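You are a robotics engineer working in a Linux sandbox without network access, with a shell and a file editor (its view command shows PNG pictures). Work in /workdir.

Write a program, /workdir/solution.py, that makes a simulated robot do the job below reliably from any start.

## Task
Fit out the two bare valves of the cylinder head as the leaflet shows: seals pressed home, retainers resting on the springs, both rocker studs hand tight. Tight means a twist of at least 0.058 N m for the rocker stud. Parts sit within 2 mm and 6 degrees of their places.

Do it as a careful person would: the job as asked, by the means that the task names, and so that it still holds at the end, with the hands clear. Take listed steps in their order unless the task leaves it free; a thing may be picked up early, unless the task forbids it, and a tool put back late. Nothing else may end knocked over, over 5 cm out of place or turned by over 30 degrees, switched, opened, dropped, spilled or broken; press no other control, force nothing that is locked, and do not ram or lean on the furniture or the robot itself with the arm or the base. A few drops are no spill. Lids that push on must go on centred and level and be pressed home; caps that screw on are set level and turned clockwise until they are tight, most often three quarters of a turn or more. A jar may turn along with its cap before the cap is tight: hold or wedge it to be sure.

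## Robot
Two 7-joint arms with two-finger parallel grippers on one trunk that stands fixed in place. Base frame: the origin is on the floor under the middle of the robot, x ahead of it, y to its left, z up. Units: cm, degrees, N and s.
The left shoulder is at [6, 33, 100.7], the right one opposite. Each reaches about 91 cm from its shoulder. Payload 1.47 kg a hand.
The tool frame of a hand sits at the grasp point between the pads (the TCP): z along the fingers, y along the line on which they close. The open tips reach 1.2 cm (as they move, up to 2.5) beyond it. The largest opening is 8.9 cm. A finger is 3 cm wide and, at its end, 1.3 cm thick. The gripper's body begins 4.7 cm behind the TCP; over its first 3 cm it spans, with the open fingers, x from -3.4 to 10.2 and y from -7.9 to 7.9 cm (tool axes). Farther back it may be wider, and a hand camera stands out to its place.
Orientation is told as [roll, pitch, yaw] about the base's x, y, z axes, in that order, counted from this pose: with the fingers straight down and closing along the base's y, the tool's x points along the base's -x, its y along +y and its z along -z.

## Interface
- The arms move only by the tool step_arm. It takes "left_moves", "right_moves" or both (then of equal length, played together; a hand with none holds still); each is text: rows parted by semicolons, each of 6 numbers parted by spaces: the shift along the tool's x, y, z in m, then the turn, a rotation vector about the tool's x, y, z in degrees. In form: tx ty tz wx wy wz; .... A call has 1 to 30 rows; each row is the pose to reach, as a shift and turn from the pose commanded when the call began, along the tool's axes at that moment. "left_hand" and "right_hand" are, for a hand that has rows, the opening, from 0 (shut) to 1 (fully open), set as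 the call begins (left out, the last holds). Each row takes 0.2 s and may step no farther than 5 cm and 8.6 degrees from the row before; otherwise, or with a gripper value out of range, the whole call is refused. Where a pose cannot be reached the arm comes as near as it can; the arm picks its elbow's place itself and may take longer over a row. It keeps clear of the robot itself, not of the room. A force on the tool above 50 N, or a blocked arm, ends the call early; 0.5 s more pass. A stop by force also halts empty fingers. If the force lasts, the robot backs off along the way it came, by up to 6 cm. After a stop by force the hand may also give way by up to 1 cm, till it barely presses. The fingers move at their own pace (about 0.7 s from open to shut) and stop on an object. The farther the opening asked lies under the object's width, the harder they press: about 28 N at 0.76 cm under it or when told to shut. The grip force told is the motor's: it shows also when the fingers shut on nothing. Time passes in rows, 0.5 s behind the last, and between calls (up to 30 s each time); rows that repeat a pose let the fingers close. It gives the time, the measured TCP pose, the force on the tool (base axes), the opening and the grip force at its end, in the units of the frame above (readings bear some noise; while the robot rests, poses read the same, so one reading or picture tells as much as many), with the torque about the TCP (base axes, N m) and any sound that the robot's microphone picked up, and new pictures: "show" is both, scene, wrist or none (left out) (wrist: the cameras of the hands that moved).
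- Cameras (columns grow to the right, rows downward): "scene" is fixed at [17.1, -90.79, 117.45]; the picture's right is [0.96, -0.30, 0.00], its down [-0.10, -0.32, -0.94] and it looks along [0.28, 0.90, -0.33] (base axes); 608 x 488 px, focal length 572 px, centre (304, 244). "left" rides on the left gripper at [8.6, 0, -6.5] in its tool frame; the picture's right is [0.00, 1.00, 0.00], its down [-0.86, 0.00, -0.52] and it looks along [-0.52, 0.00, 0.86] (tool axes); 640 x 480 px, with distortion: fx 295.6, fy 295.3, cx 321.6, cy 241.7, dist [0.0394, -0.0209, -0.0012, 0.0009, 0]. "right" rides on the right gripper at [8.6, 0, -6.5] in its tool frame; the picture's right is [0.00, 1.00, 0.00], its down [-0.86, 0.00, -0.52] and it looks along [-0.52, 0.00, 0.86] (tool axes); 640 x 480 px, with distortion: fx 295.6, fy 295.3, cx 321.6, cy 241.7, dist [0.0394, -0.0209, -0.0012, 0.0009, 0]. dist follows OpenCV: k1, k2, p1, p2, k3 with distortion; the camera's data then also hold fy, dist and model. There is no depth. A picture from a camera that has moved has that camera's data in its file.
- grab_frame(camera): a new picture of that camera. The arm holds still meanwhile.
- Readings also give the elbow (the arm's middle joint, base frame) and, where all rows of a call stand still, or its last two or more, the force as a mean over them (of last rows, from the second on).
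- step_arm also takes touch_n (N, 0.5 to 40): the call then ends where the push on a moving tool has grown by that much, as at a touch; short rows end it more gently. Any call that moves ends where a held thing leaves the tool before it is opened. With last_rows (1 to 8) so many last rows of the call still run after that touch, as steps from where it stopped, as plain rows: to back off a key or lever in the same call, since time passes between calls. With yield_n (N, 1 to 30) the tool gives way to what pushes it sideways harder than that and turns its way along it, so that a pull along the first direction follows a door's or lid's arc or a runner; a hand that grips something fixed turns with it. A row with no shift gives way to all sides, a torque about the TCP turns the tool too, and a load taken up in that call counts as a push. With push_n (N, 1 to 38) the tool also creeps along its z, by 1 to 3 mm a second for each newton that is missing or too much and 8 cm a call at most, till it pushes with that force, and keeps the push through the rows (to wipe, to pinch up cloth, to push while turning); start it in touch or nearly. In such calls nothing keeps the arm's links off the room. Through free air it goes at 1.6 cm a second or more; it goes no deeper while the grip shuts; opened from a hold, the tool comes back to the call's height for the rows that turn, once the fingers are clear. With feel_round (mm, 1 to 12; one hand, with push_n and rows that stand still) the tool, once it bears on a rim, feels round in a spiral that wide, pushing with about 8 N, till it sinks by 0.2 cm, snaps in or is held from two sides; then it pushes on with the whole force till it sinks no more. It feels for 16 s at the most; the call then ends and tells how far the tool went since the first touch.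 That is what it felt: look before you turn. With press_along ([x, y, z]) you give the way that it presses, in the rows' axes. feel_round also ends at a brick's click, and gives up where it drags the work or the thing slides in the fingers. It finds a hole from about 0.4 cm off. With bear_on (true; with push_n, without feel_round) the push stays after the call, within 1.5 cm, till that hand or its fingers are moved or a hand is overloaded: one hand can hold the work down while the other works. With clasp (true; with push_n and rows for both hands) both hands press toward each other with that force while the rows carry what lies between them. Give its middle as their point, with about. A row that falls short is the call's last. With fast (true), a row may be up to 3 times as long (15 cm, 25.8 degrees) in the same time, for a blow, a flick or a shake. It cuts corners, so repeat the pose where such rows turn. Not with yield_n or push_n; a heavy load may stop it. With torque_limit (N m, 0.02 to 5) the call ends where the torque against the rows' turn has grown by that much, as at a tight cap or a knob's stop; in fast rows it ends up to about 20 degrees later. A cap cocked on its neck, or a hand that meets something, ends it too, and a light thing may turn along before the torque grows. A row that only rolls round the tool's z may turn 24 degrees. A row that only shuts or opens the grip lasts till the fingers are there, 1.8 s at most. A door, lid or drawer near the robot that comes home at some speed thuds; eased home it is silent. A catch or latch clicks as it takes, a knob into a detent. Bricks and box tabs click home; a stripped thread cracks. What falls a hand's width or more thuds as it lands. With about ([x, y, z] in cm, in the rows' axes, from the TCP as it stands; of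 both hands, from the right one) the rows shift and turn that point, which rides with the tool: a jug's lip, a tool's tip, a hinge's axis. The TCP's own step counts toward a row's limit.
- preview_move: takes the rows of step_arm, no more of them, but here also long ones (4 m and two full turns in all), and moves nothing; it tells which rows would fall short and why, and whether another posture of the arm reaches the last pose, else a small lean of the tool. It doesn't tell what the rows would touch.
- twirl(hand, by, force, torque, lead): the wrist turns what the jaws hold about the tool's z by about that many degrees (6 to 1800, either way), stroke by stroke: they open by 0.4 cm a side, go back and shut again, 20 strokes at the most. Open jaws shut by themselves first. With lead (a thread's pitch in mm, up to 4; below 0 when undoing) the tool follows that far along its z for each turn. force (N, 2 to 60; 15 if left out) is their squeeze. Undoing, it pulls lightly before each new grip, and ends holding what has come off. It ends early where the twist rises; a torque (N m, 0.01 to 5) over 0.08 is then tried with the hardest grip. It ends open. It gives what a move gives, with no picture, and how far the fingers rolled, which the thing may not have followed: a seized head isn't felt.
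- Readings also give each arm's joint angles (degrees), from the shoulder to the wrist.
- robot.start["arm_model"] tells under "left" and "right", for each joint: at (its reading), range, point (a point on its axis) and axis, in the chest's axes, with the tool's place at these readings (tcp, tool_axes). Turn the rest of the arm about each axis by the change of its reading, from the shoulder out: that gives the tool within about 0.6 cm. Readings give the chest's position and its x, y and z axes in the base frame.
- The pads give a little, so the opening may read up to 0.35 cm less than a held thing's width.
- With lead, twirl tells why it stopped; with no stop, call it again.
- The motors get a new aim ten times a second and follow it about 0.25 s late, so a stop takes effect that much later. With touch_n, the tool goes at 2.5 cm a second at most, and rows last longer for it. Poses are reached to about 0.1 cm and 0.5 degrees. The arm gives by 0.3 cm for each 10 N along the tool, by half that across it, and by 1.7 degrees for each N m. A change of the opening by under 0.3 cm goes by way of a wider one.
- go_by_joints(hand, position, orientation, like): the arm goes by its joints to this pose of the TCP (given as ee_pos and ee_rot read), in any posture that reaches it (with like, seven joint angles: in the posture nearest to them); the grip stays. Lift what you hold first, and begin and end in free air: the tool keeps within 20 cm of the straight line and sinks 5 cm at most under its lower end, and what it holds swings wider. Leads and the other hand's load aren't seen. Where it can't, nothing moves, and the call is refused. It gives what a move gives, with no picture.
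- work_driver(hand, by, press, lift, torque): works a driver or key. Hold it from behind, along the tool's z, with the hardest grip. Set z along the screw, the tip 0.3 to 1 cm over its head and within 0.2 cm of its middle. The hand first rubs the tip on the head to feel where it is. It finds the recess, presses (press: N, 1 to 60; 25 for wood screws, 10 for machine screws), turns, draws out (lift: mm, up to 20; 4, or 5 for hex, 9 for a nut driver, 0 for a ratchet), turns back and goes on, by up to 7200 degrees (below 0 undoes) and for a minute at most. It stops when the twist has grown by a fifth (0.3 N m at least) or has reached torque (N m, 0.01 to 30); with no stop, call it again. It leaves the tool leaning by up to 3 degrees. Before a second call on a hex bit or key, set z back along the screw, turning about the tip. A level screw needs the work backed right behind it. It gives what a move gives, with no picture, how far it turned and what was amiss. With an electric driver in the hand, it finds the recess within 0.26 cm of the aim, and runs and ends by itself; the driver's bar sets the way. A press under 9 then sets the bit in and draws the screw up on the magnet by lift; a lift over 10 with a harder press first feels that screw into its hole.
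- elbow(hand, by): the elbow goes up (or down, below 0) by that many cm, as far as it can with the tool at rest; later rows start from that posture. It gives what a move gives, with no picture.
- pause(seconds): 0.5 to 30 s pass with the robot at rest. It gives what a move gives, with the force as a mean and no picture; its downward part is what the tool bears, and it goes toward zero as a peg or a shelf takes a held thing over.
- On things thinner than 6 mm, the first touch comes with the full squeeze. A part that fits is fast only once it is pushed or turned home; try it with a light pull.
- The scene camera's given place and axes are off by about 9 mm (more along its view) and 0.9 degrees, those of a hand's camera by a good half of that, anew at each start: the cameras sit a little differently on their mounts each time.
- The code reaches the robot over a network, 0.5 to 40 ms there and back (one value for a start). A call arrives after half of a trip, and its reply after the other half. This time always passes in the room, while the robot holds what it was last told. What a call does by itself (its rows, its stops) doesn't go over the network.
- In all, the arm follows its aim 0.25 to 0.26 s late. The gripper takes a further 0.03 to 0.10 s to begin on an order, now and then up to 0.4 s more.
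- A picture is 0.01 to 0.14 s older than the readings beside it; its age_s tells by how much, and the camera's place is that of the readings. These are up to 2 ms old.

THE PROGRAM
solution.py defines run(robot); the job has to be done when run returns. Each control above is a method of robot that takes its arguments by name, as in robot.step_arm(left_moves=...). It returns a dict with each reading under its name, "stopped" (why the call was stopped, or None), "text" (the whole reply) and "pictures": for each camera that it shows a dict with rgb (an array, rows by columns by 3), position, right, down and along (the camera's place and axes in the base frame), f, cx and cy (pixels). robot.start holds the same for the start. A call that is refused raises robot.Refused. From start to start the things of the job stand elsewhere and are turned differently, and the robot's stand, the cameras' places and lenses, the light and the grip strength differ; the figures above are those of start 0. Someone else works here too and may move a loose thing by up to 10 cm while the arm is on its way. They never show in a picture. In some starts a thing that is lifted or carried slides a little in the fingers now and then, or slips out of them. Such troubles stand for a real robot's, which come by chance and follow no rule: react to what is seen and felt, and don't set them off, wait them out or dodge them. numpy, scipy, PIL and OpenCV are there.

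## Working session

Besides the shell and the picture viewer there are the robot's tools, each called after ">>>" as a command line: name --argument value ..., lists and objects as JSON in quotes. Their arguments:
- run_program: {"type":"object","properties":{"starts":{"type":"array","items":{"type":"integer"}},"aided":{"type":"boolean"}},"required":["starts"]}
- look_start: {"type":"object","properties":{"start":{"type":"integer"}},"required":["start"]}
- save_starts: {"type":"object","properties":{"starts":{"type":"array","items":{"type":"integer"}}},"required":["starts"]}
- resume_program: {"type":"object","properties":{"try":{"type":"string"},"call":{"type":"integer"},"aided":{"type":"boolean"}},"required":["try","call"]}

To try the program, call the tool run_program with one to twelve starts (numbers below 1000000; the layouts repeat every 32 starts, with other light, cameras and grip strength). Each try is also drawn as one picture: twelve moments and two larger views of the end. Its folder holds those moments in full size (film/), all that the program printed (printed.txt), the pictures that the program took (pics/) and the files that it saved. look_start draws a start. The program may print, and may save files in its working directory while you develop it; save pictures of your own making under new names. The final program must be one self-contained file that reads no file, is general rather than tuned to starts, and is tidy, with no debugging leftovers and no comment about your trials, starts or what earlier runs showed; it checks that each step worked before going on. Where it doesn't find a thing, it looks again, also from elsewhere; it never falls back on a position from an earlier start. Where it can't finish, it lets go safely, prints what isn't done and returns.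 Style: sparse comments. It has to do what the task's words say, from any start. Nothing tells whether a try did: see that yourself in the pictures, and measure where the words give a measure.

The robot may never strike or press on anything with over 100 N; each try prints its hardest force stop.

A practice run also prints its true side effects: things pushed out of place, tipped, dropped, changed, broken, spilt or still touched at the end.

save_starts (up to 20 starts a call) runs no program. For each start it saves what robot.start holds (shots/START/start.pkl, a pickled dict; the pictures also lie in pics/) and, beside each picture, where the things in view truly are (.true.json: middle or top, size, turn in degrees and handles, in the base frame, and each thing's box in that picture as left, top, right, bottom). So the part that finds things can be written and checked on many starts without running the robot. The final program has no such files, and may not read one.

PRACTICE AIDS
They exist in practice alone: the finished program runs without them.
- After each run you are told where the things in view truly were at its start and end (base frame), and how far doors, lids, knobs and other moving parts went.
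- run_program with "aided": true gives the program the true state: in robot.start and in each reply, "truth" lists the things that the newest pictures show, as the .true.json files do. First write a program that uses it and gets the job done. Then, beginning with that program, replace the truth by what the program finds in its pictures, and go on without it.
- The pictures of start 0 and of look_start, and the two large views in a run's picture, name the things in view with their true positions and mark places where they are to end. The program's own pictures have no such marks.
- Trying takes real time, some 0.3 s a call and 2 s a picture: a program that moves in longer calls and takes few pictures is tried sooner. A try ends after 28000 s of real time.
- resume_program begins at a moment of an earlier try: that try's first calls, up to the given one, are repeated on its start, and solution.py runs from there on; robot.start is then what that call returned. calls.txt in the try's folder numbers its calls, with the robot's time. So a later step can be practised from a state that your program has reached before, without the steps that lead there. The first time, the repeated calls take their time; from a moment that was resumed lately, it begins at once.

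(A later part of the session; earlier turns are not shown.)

View /workdir/v/a.png

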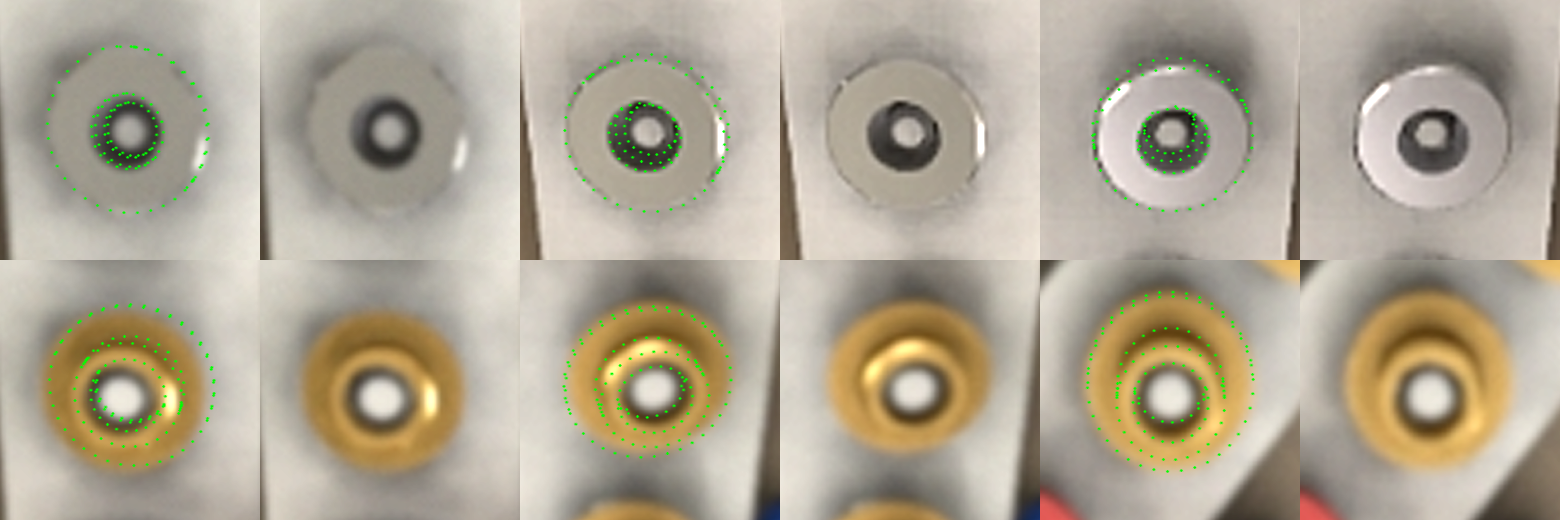

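View /workdir/v/b.png

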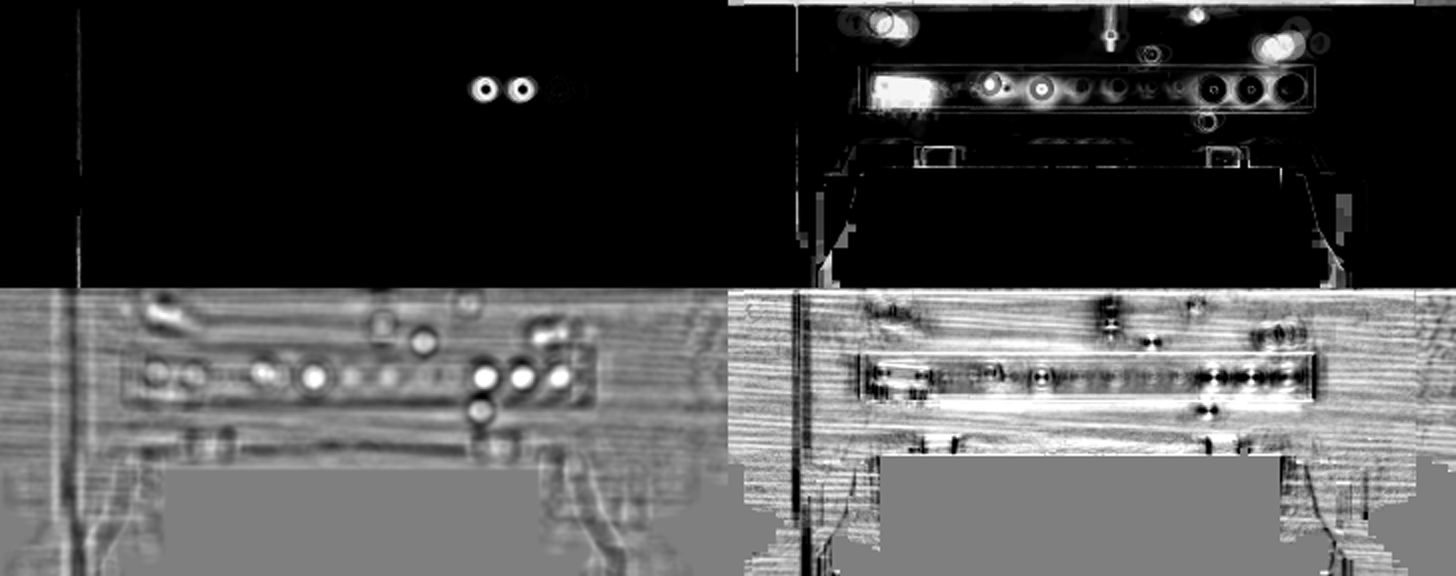

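```bash
cd /workdir; ls; wc -l src/*.py
```

```text
__pycache__
an1.py
build.py
cams3.pkl
data.py
dev.py
g2.py
geo.py
lay.py
main.py
mont.py
o1.txt
o2.txt
ov.py
pics
rect.py
runs
sfm.py
shots
show.py
showv.py
solution.py
src
start0
t1.py
t2.py
t3.py
t4.py
t5.py
v
wrap.py
   73 src/a_base.py
  177 src/b_view.py
  185 src/c_shape.py
  237 src/d_see.py
   98 src/e_arm.py
  770 total
```

```bash
cd /workdir; cat src/a_base.py src/b_view.py
```

```text
"""Fits the valve gear to the two bare valves of the cylinder head, as the leaflet shows.

All places are in the head's frame, in cm: the origin lies on the deck, on the line of the
valves and at mid length; x points away from the robot, y to its left, z up.
"""
import re

import cv2
import numpy as np
from scipy.optimize import least_squares
from scipy.spatial.transform import Rotation

X, Y, Z = np.eye(3)
DOWN = np.diag([-1.0, 1.0, -1.0])
SIDES = ("left", "right")

TABLE, RACK_TOP, RACK_X = -11.2, -9.6, -17.0
VALVES = {"left": 7.955, "right": 3.215}
FITTED = np.array([-19.12, -14.38, -7.955, -3.215, 14.38, 19.12])
STEM_TOP, GUIDE_TOP, STUD_X, BOSS_TOP = 5.2, 1.8, 4.6, 2.2
# Drilled holes that serve as landmarks: x, y, z, radius.
HOLES = np.array(
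    [(-8.165, s * y, -3.5, 0.63) for y in (5.795, 16.49, 23.48) for s in (-1, 1)]
    + [(x, s * 10.985, 1.06, 0.29) for x in (-5.075, 8.92) for s in (-1, 1)]
    + [(-2.59, k * 11.165, 0, 0.63) for k in range(-2, 3)]
    + [(6.595, k * 11.17, 0, 0.62) for k in range(-1, 2)]
    + [(STUD_X, y, BOSS_TOP, 0.53) for y in VALVES.values()])


class Trouble(Exception):
    """A step did not work out."""


def norm(v):
    return np.linalg.norm(v, axis=-1)


def unit(v):
    return v / (norm(v)[..., None] + 1e-12)


def turn(vector):
    return cv2.Rodrigues(np.asarray(vector, float))[0]


def about(axis, degrees):
    return turn(axis * np.radians(degrees))


def angle(a, b):
    return np.degrees(np.arccos(np.clip(np.sum(a * b, -1), -1, 1)))


def wrap(degrees):
    return (degrees + 180) % 360 - 180


def frame_of(axis):
    """The least turn that takes the z axis to this one."""
    side = np.cross(Z, axis)
    return about(unit(side) if norm(side) > 1e-6 else X, angle(Z, axis))


def hand_axes(yaw, tilt):
    """Fingers down, camera toward the robot at yaw 0; a positive tilt raises the camera."""
    return about(Z, yaw) @ about(Y, tilt) @ DOWN


def tip_reach(gap):
    """How far the fingertips lie beyond the TCP at this opening."""
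    return np.sqrt(5.5 ** 2 - (gap / 2 - 0.9) ** 2) - 3.0


# ---------------------------------------------------------------- cameras

def dark_spots(rgb):
    """Centres and radii, in pixels, of the dark ellipses on an even ground."""
    grey = cv2.cvtColor(rgb, cv2.COLOR_RGB2GRAY).astype(np.float32)
    ground = cv2.morphologyEx(cv2.GaussianBlur(grey, (0, 0), 1), cv2.MORPH_CLOSE, np.ones((41, 41)))
    dark = (grey + 3 < 0.5 * (ground + 3)).astype(np.uint8)
    spots = []
    for outline in cv2.findContours(dark, cv2.RETR_LIST, cv2.CHAIN_APPROX_NONE)[0]:
        area = cv2.contourArea(outline)
        if not 8 <= len(outline) <= 160 or area < 6:
            continue
        (x, y), (w, h), slant = cv2.fitEllipse(outline)
        if not 0.88 < area / (np.pi * w * h / 4 + 1e-9) < 1.1 or min(w, h) < 0.3 * max(w, h):
            continue
        r, x0, y0 = int(max(w, h) / 2 + 5), round(x), round(y)
        if not (r <= x0 < grey.shape[1] - r and r <= y0 < grey.shape[0] - r):
            continue
        rows, cols = np.mgrid[y0 - r:y0 + r + 1, x0 - r:x0 + r + 1]
        patch = grey[rows, cols]
        q = (cols - x + 1j * (rows - y)) * np.exp(-1j * np.radians(slant))
        core, edge, rim = ((q.real / (w / 2 + k)) ** 2 + (q.imag / (h / 2 + k)) ** 2 < 1
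                           for k in (-0.2 * min(w, h), 2.2, 4))
        if not core.any():
            continue
        ring = patch[rim & ~edge]
        low, high = np.median(patch[core]), np.median(ring)
        if low >= 0.55 * high or np.percentile(ring, 5) < 0.6 * high:
            continue
        weight = np.clip((0.8 * high + 0.2 * low - patch) / (0.6 * (high - low)), 0, 1) * edge
        spots.append((np.average(cols, weights=weight), np.average(rows, weights=weight), max(w, h) / 2 + 0.5))
    return np.array(spots).reshape(-1, 3)


def tool_reading(reply, side):
    axes = Rotation.from_euler("xyz", reply[side + "_ee_rot"], degrees=True).as_matrix() @ DOWN
    return np.array(reply[side + "_ee_pos"], float), axes


class View:
    """A hand camera's picture, with the places of the camera and of the tool."""

    def __init__(self, reply, side):
        picture = reply["pictures"][side]
        self.side, self.rgb, self.gap = side, np.asarray(picture["rgb"]), reply[side + "_finger_gap"]
        self.focal = np.array([picture["f"], picture.get("fy", picture["f"])])
        self.centre = np.array([picture["cx"], picture["cy"]])
        self.dist = np.array(picture.get("dist", np.zeros(5)), float)
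        self.eye = np.array(picture["position"], float)
        self.axes = np.array([picture["right"], picture["down"], picture["along"]], float).T
        self.reading = self.tool = tool_reading(reply, side)
        self.spots = dark_spots(self.rgb)

    def project(self, points):
        q = (points - self.eye) @ self.axes
        depth = np.maximum(q[..., 2], 0.1)
        x, y = q[..., 0] / depth, q[..., 1] / depth
        r = np.minimum(x * x + y * y, 2.2)
        k1, k2, p1, p2, _ = self.dist
        k = 1 + k1 * r + k2 * r * r
        return np.stack([x * k + 2 * p1 * x * y + p2 * (r + 2 * x * x),
                         y * k + p1 * (r + 2 * y * y) + 2 * p2 * x * y], -1) * self.focal + self.centre

    def rays(self, pixels):
        flat = ((np.reshape(pixels, (-1, 1, 2)) - self.centre) / self.focal).astype(float)
        flat = cv2.undistortPoints(flat, np.eye(3), self.dist)[:, 0]
        return unit(np.c_[flat, np.ones(len(flat))] @ self.axes.T)

    def on_level(self, pixels, height):
        rays = self.rays(pixels)
        return self.eye + rays * ((height - self.eye[2]) / np.minimum(rays[:, 2], -1e-3))[:, None]

    def spot_size(self, points, radius):
        return radius * self.focal[0] / np.maximum((points - self.eye) @ self.axes[:, 2], 0.1)


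def find_head(view):
    """Lets the dark spots vote for the head's place: (votes, x, y, z, yaw) in the base frame."""
    best = (0,)
    if len(view.spots) < 6:
        return best
    for height in np.arange(78.0, 91.0, 2.0):
        seen, holes = [], []
        for hole in HOLES:
            points = view.on_level(view.spots[:, :2], height + hole[2])
            fits = np.abs(np.log(view.spots[:, 2] / view.spot_size(points, hole[3]))) < 0.5
            seen += list(points[fits, :2])
            holes += [hole[:2]] * fits.sum()
        for yaw in np.radians(np.arange(-21, 22, 1.5)) if seen else ():
            origins = np.array(seen) - np.array(holes) @ turn(Z * yaw)[:2, :2].T
            weights = np.exp(-norm(origins[:, None] - origins) ** 2 / 0.9)
            votes = weights.sum(1)
            k = votes.argmax()
            if votes[k] > best[0]:
                best = (votes[k], *(weights[k] @ origins / votes[k]), height, yaw)
    return best


class Calibration:
    """Kalman filter for the head's place and for how each camera sits on its hand."""

    JITTER = np.array([0.07] * 3 + [0.001] * 3)

    def __init__(self, head, views):
        self.state = np.r_[head, np.zeros(12)]
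        self.spread = np.diag(np.square([1.5, 1.5, 2.5, 0.04] + ([0.5] * 3 + [0.01] * 3) * 2))
        self.mounts = {v.side: ((v.eye - v.reading[0]) @ v.reading[1], v.reading[1].T @ v.axes) for v in views}

    def to_head(self, position, axes=np.eye(3), state=None):
        state = self.state if state is None else state
        back = turn(-Z * state[3])
        return back @ (position - state[:3]), back @ axes

    def mount(self, side, state=None):
        error = (self.state if state is None else state)[4 + 6 * SIDES.index(side):][:6]
        position, axes = self.mounts[side]
        return position + error[:3], axes @ turn(error[3:])

    def pose(self, view, state):
        position, axes = self.to_head(*view.reading, state)
        position, axes = position + state[16:19], turn(state[19:]) @ axes
        offset, lens = self.mount(view.side, state)
        view.tool, view.eye, view.axes = (position, axes), position + axes @ offset, axes @ lens

    def place(self, view, learn=True):
        """Sets the view's pose by the holes that it shows, and tells how many they are."""
        def predict(state):
            self.pose(view, state)
            return view.project(HOLES[:, :3])

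        prior = np.r_[self.state, np.zeros(6)]
        spread = np.diag(np.r_[np.zeros(16), self.JITTER ** 2])
        spread[:16, :16] = self.spread
        state, pairs = prior, []
        for _ in range(4 if len(view.spots) else 0):
            slopes = np.stack([predict(state + d) - predict(state - d) for d in np.eye(22) * 1e-4], -1) / 2e-4
            misses = view.spots[:, :2] - predict(state)[:, None] - (slopes @ (prior - state))[:, None]
            sizes = view.spots[:, 2] / view.spot_size(HOLES[:, :3], HOLES[:, 3])[:, None]
            pairs, change, after = self.associate(misses, np.abs(np.log(sizes)) < 0.4, slopes, spread)
            state = prior + change
        if len(pairs) < 3:
            state = prior
        elif learn:
            self.state, self.spread = state[:16], after[:16, :16]
        self.pose(view, state)
        return len(pairs)

    @staticmethod
    def associate(misses, allowed, slopes, spread):
        """The largest set of hole and spot pairs that agree, grown from each likely first pair."""
        def distances(change, spread):
            inverse = np.linalg.inv(slopes @ spread @ slopes.transpose(0, 2, 1) + 0.06 * np.eye(2))
            rest = misses - (slopes @ change)[:, None]
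            return np.where(allowed, np.einsum("hsi,hij,hsj->hs", rest, inverse, rest), np.inf), rest, inverse

        best = ([], np.zeros(22), spread)
        first = distances(best[1], spread)[0]
        for seed in np.argsort(first, axis=None)[:12]:
            pairs, change, now = [], np.zeros(22), spread
            hole, spot = np.unravel_index(seed, first.shape)
            if (hole, spot) in best[0]:
                continue
            while True:
                far, rest, inverse = distances(change, now)
                if pairs:
                    far[[h for h, _ in pairs]] = np.inf
                    hole, spot = np.unravel_index(far.argmin(), far.shape)
                if far[hole, spot] > 14:
                    break
                gain = now @ slopes[hole].T @ inverse[hole]
                change, now = change + gain @ rest[hole, spot], now - gain @ slopes[hole] @ now
                pairs.append((hole, spot))
            if len(pairs) > len(best[0]):
                best = (pairs, change, (now + now.T) / 2)
        return best
```

```bash
cd /workdir; cat src/c_shape.py src/d_see.py
```

```text
# ---------------------------------------------------------------- shapes

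def outside(*excess):
    """Signed distance to a solid, from how far a point exceeds it along each of its axes."""
    worst = excess[0]
    for other in excess[1:]:
        worst = np.maximum(worst, other)
    return np.sqrt(sum(np.maximum(e, 0) ** 2 for e in excess)) + np.minimum(worst, 0)


def beyond(value, low, high):
    return np.maximum(low - value, value - high)


def nearest(values, choices):
    """For each value, the index of the nearest of the rising choices."""
    choices = np.asarray(choices)
    return np.searchsorted((choices[1:] + choices[:-1]) / 2, values)


PEGS = [-9.5, -4.9, -0.15, 4.7, 9.2, 12.6, 16.6, 21.2, 26.0]
# Rows of upright cylinders: x, their y, radius, top.
POSTS = [(RACK_X, PEGS, [0.85, 0.85, 1, 1, 0.6, 0.6, 1.05, 1.05, 1.05], [-8.9] * 4 + [-9.2] * 2 + [-8.6] * 3),
         (RACK_X, PEGS[:2] + PEGS[6:], [0.45] * 2 + [0.6] * 3, [-8.4] * 2 + [-8.15] * 3),
         (0, FITTED, 1.6, 4.85), (STUD_X, FITTED, 0.5, 6.9),
         (0, sorted([*FITTED, *VALVES.values()]), 0.435, STEM_TOP), (0, sorted(VALVES.values()), 0.675, GUIDE_TOP)]


def room_distance(points):
    """Distance to the table, the rack, the head and what stands round them."""
    x, y, z = np.moveaxis(points.astype(np.float32), -1, 0)
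    ends = np.abs(y) - 25
    down, out = 0.4 * (x + 9.4) - 0.916 * (z + 4.2), -0.916 * (x + 9.4) - 0.4 * (z + 4.2)
    basin = outside(beyond(x, -4.6, 8.4), ends + 1, -z)
    solids = [
        z - TABLE, 18 - x, outside(y + 44, z - 6), outside(47 - y, z + 8),
        outside(np.abs(x - RACK_X) - 2.8, beyond(y, -27.6, 29), z - RACK_TOP),
        outside(np.abs(x - RACK_X) - 1.3, np.abs(y + 23.2) - 2, z + 8.4),
        np.maximum(outside(beyond(x, -5.7, 9.4), ends, z - 1.06), -basin),
        outside(np.maximum(out, 0.868 * (z + 4.2) - 0.496 * (x + 9.4)), x + 5, ends),
        outside(np.hypot(down - 2.5, np.abs(np.abs(y) - 11.2) - 9) - 2.2, beyond(out, -1, 0.7)),
        outside(beyond(x, -8.8, 0), np.abs(np.abs(y) - 18) - 2, z + 10.2),
        outside(beyond(x, 3.4, 5.8), np.abs(y - 5.585) - 3.7, z - BOSS_TOP),
        outside(beyond(x, 3.4, 7.9), np.abs(y - FITTED[nearest(y, FITTED)]) - 1.35, z - 3.45)]
    for row_x, row_y, radius, top in POSTS:
        k = nearest(y, row_y)
        row_y, radius, top = (np.broadcast_to(np.float32(v), len(row_y))[k] for v in (row_y, radius, top))
        solids.append(outside(np.hypot(x - row_x, y - row_y) - radius, z - top))
    return np.min(solids, 0)


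def ring(radius, height, count):
    """Points round the z axis, and the steps between them."""
    a = (np.arange(count) + 0.5) * 2 * np.pi / count
    return (np.c_[radius * np.cos(a), radius * np.sin(a), np.full(count, height)],
            np.c_[-np.sin(a), np.cos(a), np.zeros(count)] * 2 * np.pi * radius / count)


def line(start, end, spacing=0.3):
    start, end = np.array(start, float), np.array(end, float)
    count = int(np.ceil(norm(end - start) / spacing))
    step = (end - start) / count
    return start + (np.arange(count) + 0.5)[:, None] * step, np.tile(step, (count, 1))


def joined(pieces):
    return [np.concatenate(column) for column in zip(*pieces)]


class Round:
    """A part made of tubes (bore radius, outer radius, bottom, top) that stand on its origin."""

    round, sure = True, 0.6

    def __init__(self, name, colour, tubes, band, grips, plain=0.0):
        self.name, self.colour, self.tubes, self.grips = name, colour, tubes, grips
        _, radius, *self.band = tubes[band]
        self.width, self.height = 2 * radius, tubes[-1][3]
        self.radius = max(tube[1] for tube in tubes)
        self.middle = Z * self.height / 2
        self.rims = joined(ring(r, z, int(12 + 16 * r)) for r, z in sorted(
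            {(r, z) for tube in tubes for r in tube[:2] for z in tube[2:] if r}))
        faces, around = [], []
        for inner, outer, low, high in tubes:
            for z in line([low], [high], 0.5)[0][:, 0]:
                faces += [ring(outer, z, 14)[0]] * (high - low > 0.3)
                around.append(ring(outer + 0.3, z, 28)[0])
            faces += [ring((inner + outer) / 2, z, 14)[0] for z in (low, high)]
            around += [ring(outer - 0.2, z, 10)[0] for z in (low - 0.35, high + 0.35)]
        self.faces, self.around = np.concatenate(faces), np.concatenate(around)
        self.tones = np.where(self.faces[:, 2] < plain, -1.0, 1.0)

    def distance(self, points):
        r, z = np.hypot(points[..., 0], points[..., 1]), points[..., 2]
        return np.min([outside(beyond(r, inner or -9, outer), beyond(z, low, high))
                       for inner, outer, low, high in self.tubes], 0)

    def edges(self, eye):
        pieces = [self.rims]
        for _, outer, low, high in self.tubes:
            if high - low > 0.3 and norm(eye[:2]) > 1.2 * outer:
                for side in (-1, 1):
                    a = np.arctan2(eye[1], eye[0]) + side * np.arccos(outer / norm(eye[:2]))
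                    pieces.append(line(*[(outer * np.cos(a), outer * np.sin(a), z) for z in (low, high)], 0.2))
        return joined(pieces)


class Plate:
    """The guide plate; its origin lies under the middle of its two holes, its prongs point along x."""

    name, colour, round, sure = "guide plate", "black", False, 0.6
    width, height, radius, band, grips = 7.0, 1.2, 3.7, (0, 0.3), (0.02, -0.1)
    middle = np.array([0.4, 0, 0.3])
    PRONGS = (-3.0, -1.74, 1.74, 3.0)

    def __init__(self):
        pieces = [line((-1.1, -2.9, 0.3), (-1.1, 2.9, 0.3))]
        for side in (-1, 1):
            hole, steps = ring(0.62, 0.3, 20)
            pieces += [(hole + Y * 2.37 * side, steps), line((-0.5, 3.5 * side, 0.3), (0.5, 3.5 * side, 0.3), 0.15)]
        pieces += [line((1.6, y + side, 1.1), (3.3, y + side, 1.1)) for y in self.PRONGS for side in (-0.2, 0.2)]
        self.rims = joined(pieces)
        self.faces = np.concatenate([line((x, -1.5, 0.3), (x, 1.5, 0.3), 0.5)[0] for x in (-0.8, 0, 0.8)]
                                    + [line((-0.85, y, 0.3), (1, y, 0.3), 0.5)[0] for y in (-3.2, 3.2)]
                                    + [line((1.5, y, 1.2), (3.2, y, 1.2), 0.4)[0] for y in self.PRONGS])
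        self.around = np.concatenate([line((-1.5, -3, 0.3), (-1.5, 3, 0.3), 0.5)[0]]
                                     + [line((-1, y, 0.3), (1, y, 0.3), 0.5)[0] for y in (-3.9, 3.9)]
                                     + [line((2, y, 1.2), (3, y, 1.2), 0.5)[0] for y in (-2.37, -0.8, 0, 0.8, 2.37)])
        self.tones = np.ones(len(self.faces))

    def distance(self, points):
        x, y, z = np.moveaxis(points, -1, 0)
        base = outside(np.abs(x) - 1.1, np.abs(y) - 3.5, beyond(z, 0, 0.3))
        prongs = outside(beyond(x, 1.4, 3.3), np.abs(np.abs(np.abs(y) - 2.37) - 0.63) - 0.2, beyond(z, 0.9, 1.2))
        riser = outside(beyond(x, 1.1, 1.4), np.abs(y) - 3.2, beyond(z, 0, 1.2))
        return np.min([np.maximum(base, 0.62 - np.hypot(x, np.abs(y) - 2.37)), prongs, riser], 0)

    def edges(self, eye):
        return self.rims


# The grips are the heights on the part at which the fingers may end, the best first.
SHIM = Round("shim", "red", [(0.73, 1.65, 0, 0.15)], 0, (-0.4, -0.25))
SEAT = Round("seat", "brass", [(0.73, 1.65, 0, 0.17), (0.73, 1.05, 0.17, 0.8)], 1, (0.3, 0.4, 0.5))
SEAL = Round("seal", "blue", [(0.68, 0.88, 0, 1.1), (0.44, 0.65, 1.1, 1.5)], 0, (0.25, 0.45, 0.65), plain=0.3)
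SPRING = Round("spring", "black", [(1.15, 1.58, 0, 5.1)], 0, (3.6, 4.1, 3.0))
RETAINER = Round("retainer", "steel", [(0.52, 0.95, 0, 0.45), (0.7, 1.55, 0.45, 0.95)], 1, (0.42, 0.55))
STUD = Round("stud", "steel", [(0, 0.52, 0, 1.55), (0, 0.92, 1.55, 2.45), (0, 0.475, 2.45, 5.9)], 2, (4.0, 4.6, 3.3))
PLATE = Plate()


class Part:
    def __init__(self, shape, position, axes=np.eye(3)):
        self.shape, self.position, self.axes, self.score = shape, np.array(position, float), axes, 0.0

    @classmethod
    def around(cls, shape, middle, axes=np.eye(3)):
        return cls(shape, middle - axes @ shape.middle, axes)

    @property
    def middle(self):
        return self.place(self.shape.middle)

    @property
    def lean(self):
        return angle(self.axes[:, 2], Z)

    def place(self, points):
        return points @ self.axes.T + self.position

    def local(self, points):
        return (points - self.position) @ self.axes

    def distance(self, points):
        return self.shape.distance(self.local(points))


def clearance(points, parts=()):
    distance = room_distance(points)
    for part in parts:
        near = norm(points - part.middle) < 6
        distance[near] = np.minimum(distance[near], part.distance(points[near]))
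    return distance


# ---------------------------------------------------------------- finding parts

def ramp(value, low, high):
    return np.clip((value - low) / (high - low), 0, 1)


def sample(image, pixels):
    flat = pixels.astype(np.float32).reshape(-1, pixels.shape[-2], 2)
    return cv2.remap(image, flat, None, cv2.INTER_LINEAR).reshape(pixels.shape[:-1] + image.shape[2:])


def finger_points(gap, across=(-1.5, -0.75, 0, 0.75, 1.5), heights=(0, 0.5, 1, 1.5, 2.2, 3, 3.8, 4.6, 5.4, 6.2)):
    """Points on both fingers, in the tool's frame."""
    return np.array([(x, side * (gap / 2 + out * (0.63 + 0.45 * h)), tip_reach(gap) - h)
                     for side in (-1, 1) for x in across for h in heights for out in (0, 1)])


class Sight:
    """What a view shows of edges and of the parts' colours."""

    BLURS = (0, 1.2, 2.5)
    WOOD = np.array([(x, y, TABLE) for x in (-26, -24, -22, -11.5) for y in range(-36, 37, 3)], float)
    RACK = np.array([(x, y, RACK_TOP) for x in (-19.2, -14.8) for y in range(-19, 29, 2)], float)
    DECK = np.array([(x, y, 0) for x in (-3.6, 2.5, 7.8) for y in range(-21, 22, 3)], float)

    def __init__(self, view):
        self.view = view
        self.free = np.ones(view.rgb.shape[:2], np.float32)
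        corners = view.tool[0] + finger_points(view.gap, (-1.6, 1.6), (-0.1, 3, 6.2, 8)) @ view.tool[1].T
        for finger in np.split(view.project(corners), 2):
            cv2.fillConvexPoly(self.free, cv2.convexHull(np.int32(finger)), 0)
        self.free[[0, 1, -2, -1]] = self.free[:, [0, 1, -2, -1]] = 0
        red, green, blue = cv2.split(np.log(cv2.GaussianBlur(view.rgb.astype(np.float32), (0, 0), 0.7) + 12))
        light, warmth, redness = (red + green + blue) / 3, red - blue, red - green

        slopes = [cv2.Scharr(c, -1, 1, 0) / 32 + 1j * cv2.Scharr(c, -1, 0, 1) / 32
                  for c in (light, cv2.GaussianBlur(warmth, (0, 0), 0.5) * 1.3)]
        strength = np.sqrt(sum(np.abs(s) ** 2 for s in slopes)) + 1e-6
        field = sum(s * s for s in slopes) / strength / (cv2.dilate(strength, np.ones((5, 5))) + 0.025)
        self.edges = self.levels(np.dstack([field.real, field.imag]).astype(np.float32), 0.35)

        wood, rack, deck = (view.project(p[self.shows(p + 0.1 * Z)]) for p in (self.WOOD, self.RACK, self.DECK))
        casts = [sample(warmth, p) - own for p, own in ((wood, 0.24), (rack, 0), (deck, -0.05)) if len(p)]
        warmth = cv2.GaussianBlur(warmth, (0, 0), 0.6) - (np.median(np.concatenate(casts)) if casts else 0)
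        shade = (np.median(sample(light, rack)) if len(rack) > 7 else np.percentile(light, 90)) - light
        blue, red = ramp(-warmth, 0.25, 0.55), ramp(redness, 0.3, 0.5)
        steel = ramp(-warmth, -0.17, -0.07) * (1 - blue) * ramp(shade, 0.05, 0.3)
        self.colours = {name: self.levels(image.astype(np.float32)) for name, image in dict(
            blue=blue, red=red, brass=ramp(warmth, 0.33, 0.52) * (1 - red), steel=steel,
            black=(steel + ramp(shade, 0.8, 1.3) * (1 - blue)) / 2).items()}

    def levels(self, image, gain=0.0):
        return [cv2.GaussianBlur(image, (0, 0), blur) * (1 + gain * blur) if blur else image for blur in self.BLURS]

    def shows(self, points, parts=()):
        """Which points lie in the picture, hidden neither by a finger nor by the room or the parts."""
        view = self.view
        pixels = view.project(points)
        shown = sample(self.free, pixels) > 0.5
        in_tool = (points - view.tool[0]) @ view.tool[1]
        shown |= (np.abs(in_tool[:, 1]) < view.gap / 2 + 0.1) & (np.abs(pixels - view.centre) < view.centre - 4).all(1)
        shown &= (points - view.eye) @ view.axes[:, 2] > 3
        steps = np.array([0.4, 0.8, 1.2, 1.7, 2.3, 3, 3.7, 4.5, 5.5, 6.5, 7.5, 9, 11, 14])[:, None, None]
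        way = view.eye - points[shown]
        shown[shown] = (clearance(points[shown] + np.minimum(steps, 0.7 * norm(way)[:, None]) * unit(way), parts) > 0).all(0)
        return shown

    def model(self, part, others):
        """The part's visible edges and colour probes, with their pixels and how these follow its pose."""
        view, shape = self.view, part.shape
        eye = part.local(view.eye)

        def clear(points, steps):
            return (shape.distance(points + steps[:, None, None] * unit(eye - points)) > -0.012).all(0)

        ahead = np.r_[np.arange(0.06, 1, 0.1), np.arange(1.1, 4.6, 0.22)]
        edges, steps = shape.edges(eye)
        points = np.concatenate([edges, shape.faces, shape.around])
        kinds = np.repeat([0, 1, 2], [len(edges), len(shape.faces), len(shape.around)])
        keep = clear(points, ahead)
        keep[kinds == 2] &= clear(shape.around, -ahead)
        whole = np.bincount(kinds[keep], minlength=3) + 1e-6
        keep[keep] = self.shows(part.place(points[keep]), others)
        share = np.bincount(kinds[keep], minlength=3) / whole
        if share[0] < 0.25:
            return None
        world, kinds = part.place(points[keep]), kinds[keep]
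        pixels = view.project(world)
        moves = [*np.eye(3), *[np.cross(axis, world - part.middle) for axis in np.eye(3)]]
        slopes = np.stack([view.project(world + 0.01 * move) - pixels for move in moves]) / 0.01
        along = (view.project(part.place((edges + 0.01 * steps)[keep[:len(edges)]])) - pixels[kinds == 0]) @ [100, 100j]
        normals = -along ** 2 / (np.abs(along) + 1e-9)
        tones = np.r_[shape.tones[keep[len(edges):][:len(shape.faces)]] * share[1] / max((kinds == 1).sum(), 1),
                      np.full((kinds == 2).sum(), -share[2] / max((kinds == 2).sum(), 1))]
        length = np.abs(along).sum()
        return pixels, slopes, np.c_[normals.real, normals.imag], tones * length / share[0], length

    def rate(self, shape, model, changes, level):
        """Sums of the edges' and of the colour's support for each change of the pose."""
        pixels, slopes, normals, tones, _ = model
        pixels = pixels + np.tensordot(changes, slopes, 1)
        edges = (sample(self.edges[level], pixels[:, :len(normals)]) * normals).sum((1, 2))
        colour = sample(self.colours[shape.colour][level], pixels[:, len(normals):]) @ tones if len(tones) else 0 * edges
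        return np.array([edges, colour])


def fit(part, sights, play, others=(), basis=np.eye(3), colour=0.6, stages=4):
    """The pose near the part's that the sights support best.

    The play is how far it may shift (cm) and turn (degrees) along and about the axes of the basis.
    """
    play = np.array(play) * ([1] * 3 + [np.pi / 180] * 3)
    scale = np.kron(np.eye(2), basis.T) * play[:, None]
    random = np.random.default_rng(0)
    gone, spread = np.zeros(6), np.eye(6)
    part = Part(part.shape, part.position, part.axes)
    for stage in range(stages + 1):
        models = [(sight, model) for sight in sights if (model := sight.model(part, others))]
        if not models:
            return part
        length = sum(model[4] for _, model in models)

        def rate(changes, level):
            return sum(sight.rate(part.shape, model, changes @ scale, level) for sight, model in models) / length

        if stage == stages:
            part.edge_score, part.colour_score = rate(np.zeros((1, 6)), 0)[:, 0]
            part.score = part.edge_score + colour * part.colour_score
            return part
        mean = np.zeros(6)
        for _ in range(3):
            tries = mean + random.standard_normal((160, 6)) @ np.linalg.cholesky(spread + 1e-5 * np.eye(6)).T
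            blur = np.mean([np.tensordot((tries[:20] - mean) @ scale, m[1][:, ::5], 1).std() for _, m in models])
            edges, colours = rate(tries, 0 if stage == stages - 1 else np.searchsorted([1.2, 3], blur))
            best = tries[np.argsort(0.008 * ((tries + gone) ** 2).sum(1) - edges - colour * colours)[:16]]
            spread = 0.25 * spread + 0.75 * (best - mean).T @ (best - mean) / 16
            mean = best.mean(0)
        gone, change = gone + mean, mean @ scale
        part = Part.around(part.shape, part.middle + change[:3], turn(change[3:]) @ part.axes)


def ground(x, y):
    """The height of the table or the rack."""
    return np.where((np.abs(x - RACK_X) < 2.8) & (beyond(y, -27.6, 29) < 0), RACK_TOP, TABLE)


def lying(shape, heading):
    """The axes of a part on its side, and the height of its middle."""
    lean, height = (96, 0.8) if shape is STUD else (90, shape.radius)
    return about(Z, heading) @ about(Y, lean), height


class Search:
    """Looks for parts on the table and the rack in several sights at once."""

    def __init__(self, sights):
        self.sights = sights
        self.x, self.y = np.meshgrid(np.arange(-28, 8, 0.25), np.arange(-44, 47, 0.25), indexing="ij")
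        self.layers = [self.layer(height) for height in (0.9, 1.6)]

    def layer(self, height):
        """Maps of the colours and of the edges at a height over the ground, as a mean of the sights."""
        points = np.dstack([self.x, self.y, ground(self.x, self.y) + height])
        coarse = points[::4, ::4] + [0.4, 0.4, 0]
        maps, total = {}, 0.1
        for sight in self.sights:
            shown = sight.shows(coarse.reshape(-1, 3)).reshape(coarse.shape[:2]).repeat(4, 0).repeat(4, 1)
            share, pixels = shown * (20 / norm(points - sight.view.eye)) ** 2, sight.view.project(points)
            heading = unit(sight.view.project(points + 0.1 * X) - pixels) @ [1, 1j]
            seen = {name: sample(levels[0], pixels) for name, levels in sight.colours.items()}
            seen["edges"] = sample(sight.edges[1], pixels) @ [1, -1j] * heading ** 2
            maps = {name: maps.get(name, 0) + share * values for name, values in seen.items()}
            total = total + share
        return {name: values / total * (total > 0.15) for name, values in maps.items()}

    def peaks(self, shape, taken, count):
        """Likely places: more of the part's colour lies there than round them, or a disc's rim."""
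        votes, size = 0, 4 * min(shape.radius, 3)
        offsets = np.arange(-9, 10)[:, None] + 1j * np.arange(-9, 10) + 1e-6
        rim = np.exp(-(np.abs(offsets) - size) ** 2) * (np.abs(offsets) / offsets) ** 2
        for maps in self.layers:
            colour = maps[shape.colour]
            level = cv2.GaussianBlur(colour, (0, 0), 0.55 * size) - 0.9 * cv2.GaussianBlur(colour, (0, 0), 1.5 * size)
            if shape.height < 1:
                level += 2 * (cv2.filter2D(maps["edges"].real, -1, rim.real)
                              - cv2.filter2D(maps["edges"].imag, -1, rim.imag)) / np.abs(rim).sum()
            votes = np.maximum(votes, level)
        for part in taken:
            points = np.dstack([self.x, self.y, np.full_like(self.x, part.middle[2])])
            votes[(part.distance(points) < 0.5 * shape.radius) | (norm(points - part.middle) < 1.2)] = 0
        for _ in range(count):
            k = np.unravel_index(votes.argmax(), votes.shape)
            if votes[k] < 0.05:
                return
            yield self.x[k], self.y[k]
            votes[np.hypot(self.x - self.x[k], self.y - self.y[k]) < 1 + shape.radius] = 0

    @staticmethod
    def guesses(shape, x, y):
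        """Ways in which the part may rest there, each with its play."""
        floor = float(ground(x, y))

        def at(height, axes=np.eye(3), shift=0):
            return Part.around(shape, np.array([x, y, floor + height]) + shift, axes)

        if shape is PLATE:
            return [(at(1.5 if floor > TABLE else 0.3, about(Z, yaw)), (0.8, 0.8, 0.2, 2, 2, 14))
                    for yaw in range(0, 360, 30)]
        if shape.height < 1:
            return [(at(height), (0.35, 0.35, 0.3, 14, 14, 0)) for height in (0.6, 1.3)]
        guesses = [(at(shape.height / 2, about(X, flip)), (0.4, 0.4, 0.05, 1, 1, 0))
                   for flip in ((0, 180) if shape is SEAL else (0,))]
        for heading in range(0, 180 if shape is SPRING else 360, 45 if shape is SEAL else 30):
            axes, height = lying(shape, heading)
            play = (0.3, 0.3, 0.2, 18, 18, 22) if shape is SEAL else (0.5, 0.5, 0.05, 1, 1, 14)
            guesses.append((at(height, axes, axes[:, 2] * (shape is STUD) * 0.6), play))
        return guesses

    def find(self, shape, count, taken):
        """Up to so many parts of the shape, apart from those already taken."""
        found = []
        for x, y in self.peaks(shape, taken, count + 4):
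            spot = np.array([x, y, ground(x, y) + 1])
            if any(norm(spot - part.middle) < shape.radius + 1 for part in found if part.score > shape.sure):
                continue
            sights = sorted((s for s in self.sights if s.shows(spot[None])[0]), key=lambda s: norm(s.view.eye - spot))[:5]
            tries = [(fit(guess, sights[:3], play, taken, stages=1), play) for guess, play in self.guesses(shape, x, y)]
            tries.sort(key=lambda t: -t[0].score)
            found.append(max((fit(part, sights, np.multiply(play, 0.6), taken) for part, play in tries[:3]),
                             key=lambda part: part.score))
            if sum(part.score > shape.sure for part in found) == count + 10:
                break
        found.sort(key=lambda part: -part.score)
        return [part for k, part in enumerate(found)
                if all(norm(part.middle - other.middle) > 1.5 * shape.radius for other in found[:k])]
```

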